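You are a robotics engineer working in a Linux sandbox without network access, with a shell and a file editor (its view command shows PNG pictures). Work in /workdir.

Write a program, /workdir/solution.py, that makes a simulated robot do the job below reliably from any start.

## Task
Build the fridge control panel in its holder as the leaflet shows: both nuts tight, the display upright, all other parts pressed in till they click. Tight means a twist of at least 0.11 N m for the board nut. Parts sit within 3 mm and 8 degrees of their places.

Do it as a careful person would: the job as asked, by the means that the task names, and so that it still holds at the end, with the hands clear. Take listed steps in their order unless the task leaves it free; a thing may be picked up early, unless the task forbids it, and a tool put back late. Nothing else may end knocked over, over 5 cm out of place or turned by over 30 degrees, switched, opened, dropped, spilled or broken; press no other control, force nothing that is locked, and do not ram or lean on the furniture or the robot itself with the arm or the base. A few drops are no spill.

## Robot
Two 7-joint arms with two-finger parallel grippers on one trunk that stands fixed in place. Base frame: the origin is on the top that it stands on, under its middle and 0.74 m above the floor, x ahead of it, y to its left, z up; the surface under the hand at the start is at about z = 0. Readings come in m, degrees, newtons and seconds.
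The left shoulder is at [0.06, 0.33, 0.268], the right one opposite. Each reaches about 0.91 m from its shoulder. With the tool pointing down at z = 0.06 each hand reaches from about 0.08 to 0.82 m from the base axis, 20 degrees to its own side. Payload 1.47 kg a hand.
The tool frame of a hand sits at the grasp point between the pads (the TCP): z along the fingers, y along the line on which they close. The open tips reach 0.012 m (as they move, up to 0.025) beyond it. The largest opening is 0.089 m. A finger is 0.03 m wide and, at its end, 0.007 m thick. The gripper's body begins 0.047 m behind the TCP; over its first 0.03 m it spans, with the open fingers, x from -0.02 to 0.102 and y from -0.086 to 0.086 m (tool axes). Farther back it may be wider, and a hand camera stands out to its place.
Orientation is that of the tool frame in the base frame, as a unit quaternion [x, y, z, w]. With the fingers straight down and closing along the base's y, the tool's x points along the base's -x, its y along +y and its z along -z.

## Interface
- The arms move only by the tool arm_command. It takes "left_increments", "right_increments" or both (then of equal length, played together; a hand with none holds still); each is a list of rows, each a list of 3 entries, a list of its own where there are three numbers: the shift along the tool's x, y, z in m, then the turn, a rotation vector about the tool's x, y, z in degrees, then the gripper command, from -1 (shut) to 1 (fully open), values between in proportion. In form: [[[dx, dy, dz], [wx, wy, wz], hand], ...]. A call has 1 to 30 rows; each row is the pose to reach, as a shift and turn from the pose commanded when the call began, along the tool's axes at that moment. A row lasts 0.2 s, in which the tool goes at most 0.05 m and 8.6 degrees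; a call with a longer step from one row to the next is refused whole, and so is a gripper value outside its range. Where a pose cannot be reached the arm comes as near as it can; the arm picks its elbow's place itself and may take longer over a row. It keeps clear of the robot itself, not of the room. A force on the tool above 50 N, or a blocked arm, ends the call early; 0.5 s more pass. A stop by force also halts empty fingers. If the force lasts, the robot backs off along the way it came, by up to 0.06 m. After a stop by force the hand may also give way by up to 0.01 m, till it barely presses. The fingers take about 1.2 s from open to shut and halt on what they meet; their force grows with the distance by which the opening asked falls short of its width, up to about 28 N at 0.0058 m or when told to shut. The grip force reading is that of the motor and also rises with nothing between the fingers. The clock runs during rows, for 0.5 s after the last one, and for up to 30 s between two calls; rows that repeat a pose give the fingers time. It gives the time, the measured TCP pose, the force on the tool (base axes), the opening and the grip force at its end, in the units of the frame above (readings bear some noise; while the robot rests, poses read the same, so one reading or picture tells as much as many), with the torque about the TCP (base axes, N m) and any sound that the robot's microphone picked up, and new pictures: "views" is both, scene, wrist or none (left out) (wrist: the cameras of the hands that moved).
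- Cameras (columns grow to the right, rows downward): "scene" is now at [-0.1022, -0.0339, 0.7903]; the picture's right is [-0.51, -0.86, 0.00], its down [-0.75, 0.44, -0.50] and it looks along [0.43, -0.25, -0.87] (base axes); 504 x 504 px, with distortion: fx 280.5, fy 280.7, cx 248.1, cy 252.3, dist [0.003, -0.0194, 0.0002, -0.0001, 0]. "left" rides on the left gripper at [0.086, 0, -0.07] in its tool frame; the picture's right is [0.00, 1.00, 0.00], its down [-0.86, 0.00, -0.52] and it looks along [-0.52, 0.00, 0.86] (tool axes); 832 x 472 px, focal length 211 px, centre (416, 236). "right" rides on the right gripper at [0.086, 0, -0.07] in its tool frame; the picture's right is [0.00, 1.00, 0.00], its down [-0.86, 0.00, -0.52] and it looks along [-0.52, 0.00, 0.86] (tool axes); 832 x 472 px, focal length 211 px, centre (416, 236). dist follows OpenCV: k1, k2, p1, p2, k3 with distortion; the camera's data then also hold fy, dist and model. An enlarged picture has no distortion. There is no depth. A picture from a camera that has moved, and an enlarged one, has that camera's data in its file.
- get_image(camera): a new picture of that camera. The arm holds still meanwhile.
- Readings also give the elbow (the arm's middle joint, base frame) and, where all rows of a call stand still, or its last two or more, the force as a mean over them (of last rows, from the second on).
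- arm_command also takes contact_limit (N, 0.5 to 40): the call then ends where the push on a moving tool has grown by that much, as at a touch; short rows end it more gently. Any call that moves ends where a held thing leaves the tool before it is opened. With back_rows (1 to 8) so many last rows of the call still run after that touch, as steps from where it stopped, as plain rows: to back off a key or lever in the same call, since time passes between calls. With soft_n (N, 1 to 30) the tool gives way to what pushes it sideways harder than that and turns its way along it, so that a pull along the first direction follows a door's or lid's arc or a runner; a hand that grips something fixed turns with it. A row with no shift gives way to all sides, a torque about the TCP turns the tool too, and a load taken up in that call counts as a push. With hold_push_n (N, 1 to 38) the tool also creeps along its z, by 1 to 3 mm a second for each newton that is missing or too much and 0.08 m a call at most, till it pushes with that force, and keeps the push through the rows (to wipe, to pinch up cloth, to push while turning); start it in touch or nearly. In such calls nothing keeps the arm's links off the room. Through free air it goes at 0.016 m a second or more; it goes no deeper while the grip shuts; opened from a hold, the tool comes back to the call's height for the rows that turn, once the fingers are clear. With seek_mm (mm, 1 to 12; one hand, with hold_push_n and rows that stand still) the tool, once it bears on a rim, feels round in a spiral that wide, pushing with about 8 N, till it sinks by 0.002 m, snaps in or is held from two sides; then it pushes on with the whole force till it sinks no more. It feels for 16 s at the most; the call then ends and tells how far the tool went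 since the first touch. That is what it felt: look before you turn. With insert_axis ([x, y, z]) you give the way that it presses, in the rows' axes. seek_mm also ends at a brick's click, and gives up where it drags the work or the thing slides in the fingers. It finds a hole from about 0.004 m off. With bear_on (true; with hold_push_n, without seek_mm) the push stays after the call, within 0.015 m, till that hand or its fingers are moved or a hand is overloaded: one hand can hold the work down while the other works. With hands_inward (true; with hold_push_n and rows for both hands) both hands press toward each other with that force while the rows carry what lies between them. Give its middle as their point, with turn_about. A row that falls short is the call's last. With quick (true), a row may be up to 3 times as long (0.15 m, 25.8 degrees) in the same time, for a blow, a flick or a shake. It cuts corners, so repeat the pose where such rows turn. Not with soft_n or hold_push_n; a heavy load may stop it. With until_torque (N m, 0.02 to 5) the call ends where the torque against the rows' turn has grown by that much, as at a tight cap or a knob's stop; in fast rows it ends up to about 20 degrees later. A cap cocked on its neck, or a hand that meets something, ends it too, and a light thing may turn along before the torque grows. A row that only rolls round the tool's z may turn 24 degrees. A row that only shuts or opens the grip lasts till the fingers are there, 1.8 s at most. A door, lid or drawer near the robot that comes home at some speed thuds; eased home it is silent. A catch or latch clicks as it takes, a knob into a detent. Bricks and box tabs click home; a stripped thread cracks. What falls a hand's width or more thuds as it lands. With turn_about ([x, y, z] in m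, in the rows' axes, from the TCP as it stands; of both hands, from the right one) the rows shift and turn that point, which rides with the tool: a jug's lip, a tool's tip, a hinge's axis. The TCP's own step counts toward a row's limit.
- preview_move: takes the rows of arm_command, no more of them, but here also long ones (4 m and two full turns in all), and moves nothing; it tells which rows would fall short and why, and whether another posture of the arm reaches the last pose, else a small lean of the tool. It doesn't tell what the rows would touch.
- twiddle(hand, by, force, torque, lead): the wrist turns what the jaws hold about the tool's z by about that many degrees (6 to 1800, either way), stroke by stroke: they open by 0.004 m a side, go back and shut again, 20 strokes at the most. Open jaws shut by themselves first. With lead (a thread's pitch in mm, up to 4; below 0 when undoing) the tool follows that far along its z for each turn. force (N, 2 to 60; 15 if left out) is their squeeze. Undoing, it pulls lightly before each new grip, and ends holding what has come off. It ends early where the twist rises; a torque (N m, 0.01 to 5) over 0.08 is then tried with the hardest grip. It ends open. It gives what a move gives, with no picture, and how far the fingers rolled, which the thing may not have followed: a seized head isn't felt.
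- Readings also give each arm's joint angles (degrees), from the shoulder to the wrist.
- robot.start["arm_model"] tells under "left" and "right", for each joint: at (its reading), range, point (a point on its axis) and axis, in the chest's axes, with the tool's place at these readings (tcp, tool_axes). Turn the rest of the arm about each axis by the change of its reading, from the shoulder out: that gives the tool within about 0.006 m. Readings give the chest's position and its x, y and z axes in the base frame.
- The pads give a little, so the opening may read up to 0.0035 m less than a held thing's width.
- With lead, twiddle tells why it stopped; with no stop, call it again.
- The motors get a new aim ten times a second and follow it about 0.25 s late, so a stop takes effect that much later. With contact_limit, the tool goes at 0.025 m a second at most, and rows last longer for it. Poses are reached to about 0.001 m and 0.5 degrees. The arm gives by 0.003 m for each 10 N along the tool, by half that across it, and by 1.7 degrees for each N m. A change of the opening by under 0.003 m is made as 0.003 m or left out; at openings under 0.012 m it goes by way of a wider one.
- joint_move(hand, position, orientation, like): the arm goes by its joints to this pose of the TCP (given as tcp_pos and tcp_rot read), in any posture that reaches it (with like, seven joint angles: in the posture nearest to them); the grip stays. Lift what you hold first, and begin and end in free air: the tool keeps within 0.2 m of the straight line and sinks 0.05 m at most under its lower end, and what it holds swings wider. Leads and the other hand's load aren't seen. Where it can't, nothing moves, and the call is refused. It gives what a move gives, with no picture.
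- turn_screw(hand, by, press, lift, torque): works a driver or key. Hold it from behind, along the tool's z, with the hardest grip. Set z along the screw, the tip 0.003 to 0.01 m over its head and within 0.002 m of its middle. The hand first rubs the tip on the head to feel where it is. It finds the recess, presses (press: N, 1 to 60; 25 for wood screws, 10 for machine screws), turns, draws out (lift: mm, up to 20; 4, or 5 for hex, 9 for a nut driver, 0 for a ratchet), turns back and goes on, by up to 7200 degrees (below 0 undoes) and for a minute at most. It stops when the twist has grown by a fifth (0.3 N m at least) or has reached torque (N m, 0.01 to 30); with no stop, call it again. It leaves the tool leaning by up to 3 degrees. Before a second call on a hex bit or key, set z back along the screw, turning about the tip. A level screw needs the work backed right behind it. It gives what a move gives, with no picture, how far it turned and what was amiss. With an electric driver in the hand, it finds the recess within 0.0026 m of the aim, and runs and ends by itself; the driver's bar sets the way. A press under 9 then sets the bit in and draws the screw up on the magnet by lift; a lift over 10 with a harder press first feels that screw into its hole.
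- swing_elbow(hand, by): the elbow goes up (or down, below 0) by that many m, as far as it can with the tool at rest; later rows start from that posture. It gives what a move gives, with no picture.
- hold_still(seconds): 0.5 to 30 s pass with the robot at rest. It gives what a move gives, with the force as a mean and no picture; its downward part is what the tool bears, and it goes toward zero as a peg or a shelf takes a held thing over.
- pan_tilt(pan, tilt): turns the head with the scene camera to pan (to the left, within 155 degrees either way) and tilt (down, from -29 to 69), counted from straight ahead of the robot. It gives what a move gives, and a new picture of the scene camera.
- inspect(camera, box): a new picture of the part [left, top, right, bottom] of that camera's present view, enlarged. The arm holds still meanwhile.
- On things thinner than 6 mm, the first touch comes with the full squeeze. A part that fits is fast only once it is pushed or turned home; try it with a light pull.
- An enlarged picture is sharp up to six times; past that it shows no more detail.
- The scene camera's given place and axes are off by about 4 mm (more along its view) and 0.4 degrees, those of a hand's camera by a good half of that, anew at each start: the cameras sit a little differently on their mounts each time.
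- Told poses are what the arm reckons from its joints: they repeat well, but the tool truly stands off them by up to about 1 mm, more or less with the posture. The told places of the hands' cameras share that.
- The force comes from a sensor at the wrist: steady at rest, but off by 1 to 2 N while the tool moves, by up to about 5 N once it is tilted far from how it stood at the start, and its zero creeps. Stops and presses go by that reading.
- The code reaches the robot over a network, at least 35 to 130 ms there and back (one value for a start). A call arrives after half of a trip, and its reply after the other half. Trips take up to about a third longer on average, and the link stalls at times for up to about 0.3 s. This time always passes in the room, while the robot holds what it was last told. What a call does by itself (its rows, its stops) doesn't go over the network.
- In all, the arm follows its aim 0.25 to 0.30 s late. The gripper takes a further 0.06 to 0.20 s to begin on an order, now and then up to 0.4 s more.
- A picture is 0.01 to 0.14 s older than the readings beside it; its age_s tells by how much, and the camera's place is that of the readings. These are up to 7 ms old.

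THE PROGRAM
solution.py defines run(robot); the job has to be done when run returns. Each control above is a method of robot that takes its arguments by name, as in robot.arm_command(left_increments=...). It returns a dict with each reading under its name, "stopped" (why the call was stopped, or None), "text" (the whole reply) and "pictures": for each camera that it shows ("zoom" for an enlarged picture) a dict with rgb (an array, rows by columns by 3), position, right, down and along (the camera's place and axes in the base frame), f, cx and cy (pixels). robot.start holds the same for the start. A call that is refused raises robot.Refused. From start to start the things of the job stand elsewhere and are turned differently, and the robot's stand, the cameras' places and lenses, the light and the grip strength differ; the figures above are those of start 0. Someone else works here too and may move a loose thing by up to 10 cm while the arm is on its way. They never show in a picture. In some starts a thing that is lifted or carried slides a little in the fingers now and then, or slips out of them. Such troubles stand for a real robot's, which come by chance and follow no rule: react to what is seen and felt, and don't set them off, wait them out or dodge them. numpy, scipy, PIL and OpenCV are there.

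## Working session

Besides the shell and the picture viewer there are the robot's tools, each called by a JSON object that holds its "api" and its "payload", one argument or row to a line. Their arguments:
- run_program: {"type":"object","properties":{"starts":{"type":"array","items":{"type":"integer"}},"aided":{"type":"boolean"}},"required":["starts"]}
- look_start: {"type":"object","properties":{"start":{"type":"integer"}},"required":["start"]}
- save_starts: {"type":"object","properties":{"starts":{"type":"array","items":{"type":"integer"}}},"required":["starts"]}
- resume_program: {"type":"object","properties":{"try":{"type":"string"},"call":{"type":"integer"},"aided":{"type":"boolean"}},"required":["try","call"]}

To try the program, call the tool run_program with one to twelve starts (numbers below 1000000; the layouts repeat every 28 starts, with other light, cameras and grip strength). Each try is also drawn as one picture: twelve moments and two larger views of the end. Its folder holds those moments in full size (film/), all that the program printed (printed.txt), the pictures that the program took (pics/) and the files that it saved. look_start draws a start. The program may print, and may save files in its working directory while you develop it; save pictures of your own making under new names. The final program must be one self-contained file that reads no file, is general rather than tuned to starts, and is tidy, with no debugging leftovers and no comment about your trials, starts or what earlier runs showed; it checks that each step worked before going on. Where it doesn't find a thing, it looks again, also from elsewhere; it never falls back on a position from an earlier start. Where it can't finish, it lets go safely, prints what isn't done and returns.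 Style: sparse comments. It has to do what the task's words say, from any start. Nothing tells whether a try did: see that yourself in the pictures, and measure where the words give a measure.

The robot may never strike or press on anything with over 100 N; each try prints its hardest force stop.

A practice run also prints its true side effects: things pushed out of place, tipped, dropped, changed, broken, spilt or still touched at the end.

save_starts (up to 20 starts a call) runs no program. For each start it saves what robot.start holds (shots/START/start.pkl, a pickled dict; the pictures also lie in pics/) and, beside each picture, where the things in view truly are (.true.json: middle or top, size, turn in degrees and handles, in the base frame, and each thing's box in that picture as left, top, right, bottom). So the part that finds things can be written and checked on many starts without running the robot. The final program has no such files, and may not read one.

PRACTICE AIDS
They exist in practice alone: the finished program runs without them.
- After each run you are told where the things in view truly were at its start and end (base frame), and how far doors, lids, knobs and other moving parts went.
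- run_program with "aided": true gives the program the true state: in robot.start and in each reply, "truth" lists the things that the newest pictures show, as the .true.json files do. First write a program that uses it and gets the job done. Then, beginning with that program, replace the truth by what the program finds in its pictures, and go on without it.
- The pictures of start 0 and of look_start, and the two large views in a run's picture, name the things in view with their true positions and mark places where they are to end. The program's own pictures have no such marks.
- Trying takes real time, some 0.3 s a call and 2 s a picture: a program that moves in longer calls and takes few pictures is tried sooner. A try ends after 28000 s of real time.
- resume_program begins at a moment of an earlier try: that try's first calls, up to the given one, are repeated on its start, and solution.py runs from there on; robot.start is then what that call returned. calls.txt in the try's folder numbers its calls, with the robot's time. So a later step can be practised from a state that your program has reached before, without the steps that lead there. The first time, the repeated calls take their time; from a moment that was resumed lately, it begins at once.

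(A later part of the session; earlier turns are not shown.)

View /tmp/s.png

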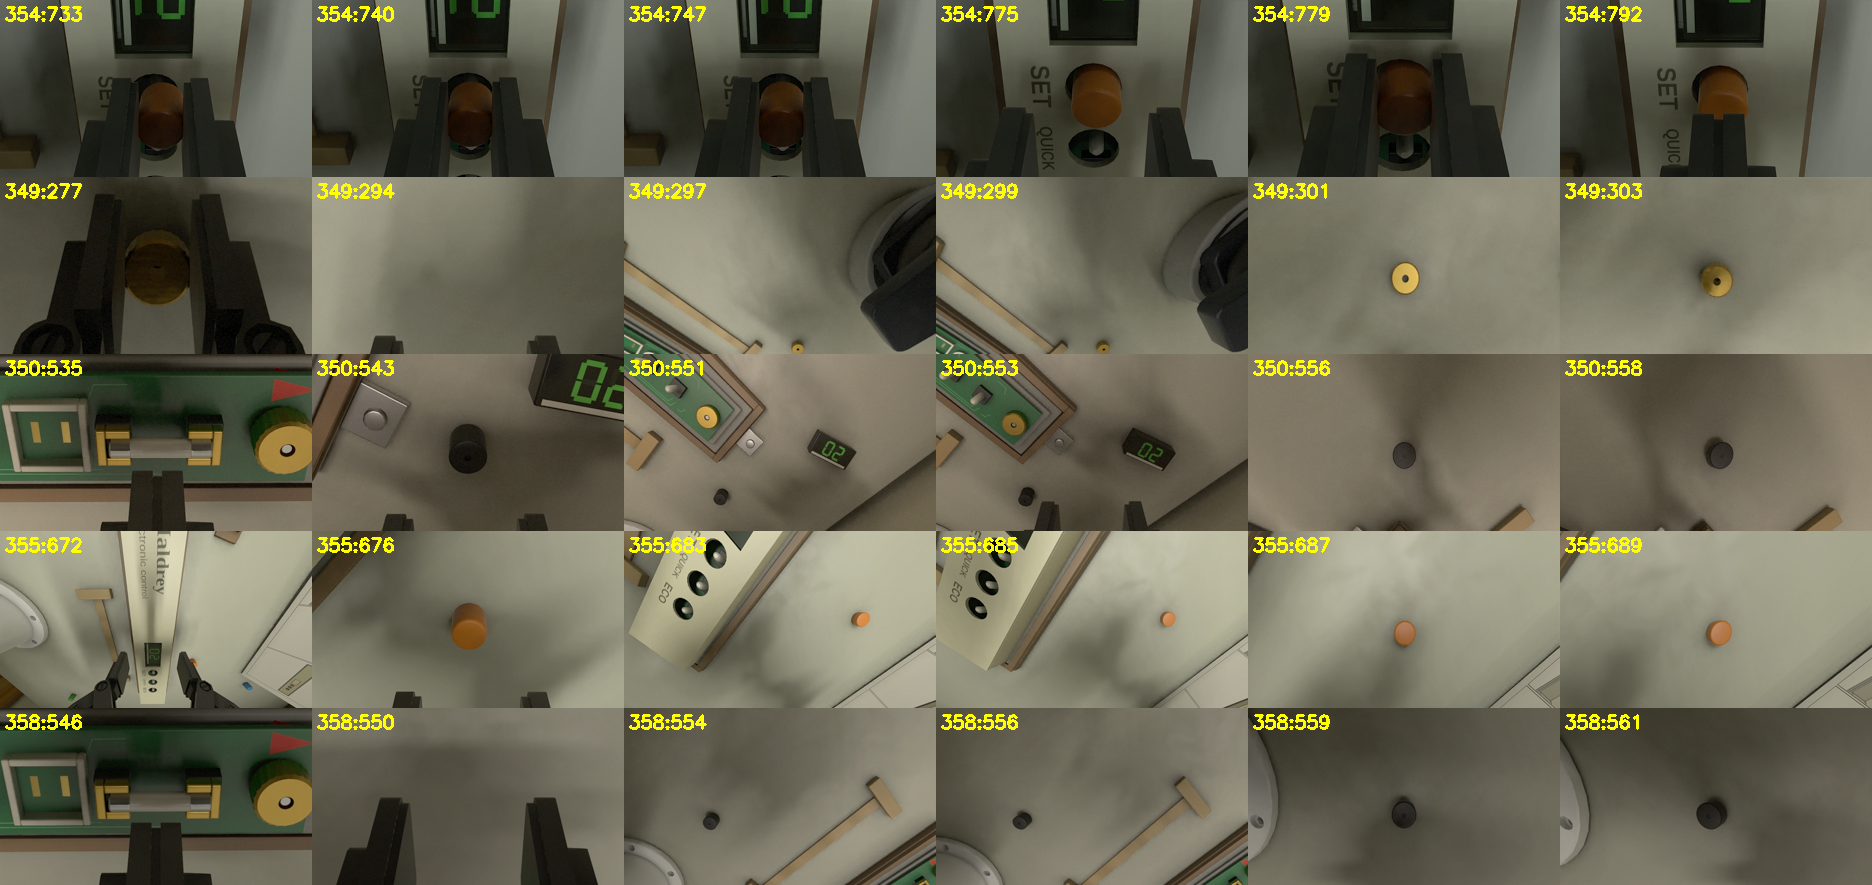

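```bash
cd /workdir && cmp solution.py runs/046_start360/solution.py && echo "same file as tried" && grep -nE "open\(|pickle|truth|import os|import json|trace|imwrite|\.save\(" solution.py; grep -n "print(" solution.py; python -m py_compile solution.py && echo compiled
```

```text
same file as tried
2275:                print(f'Trying again: {trouble}.')
2302:        print('The panel is built.')
2305:        print(f'Stopped, because {reason}. Not fitted: {left}.')
compiled
```

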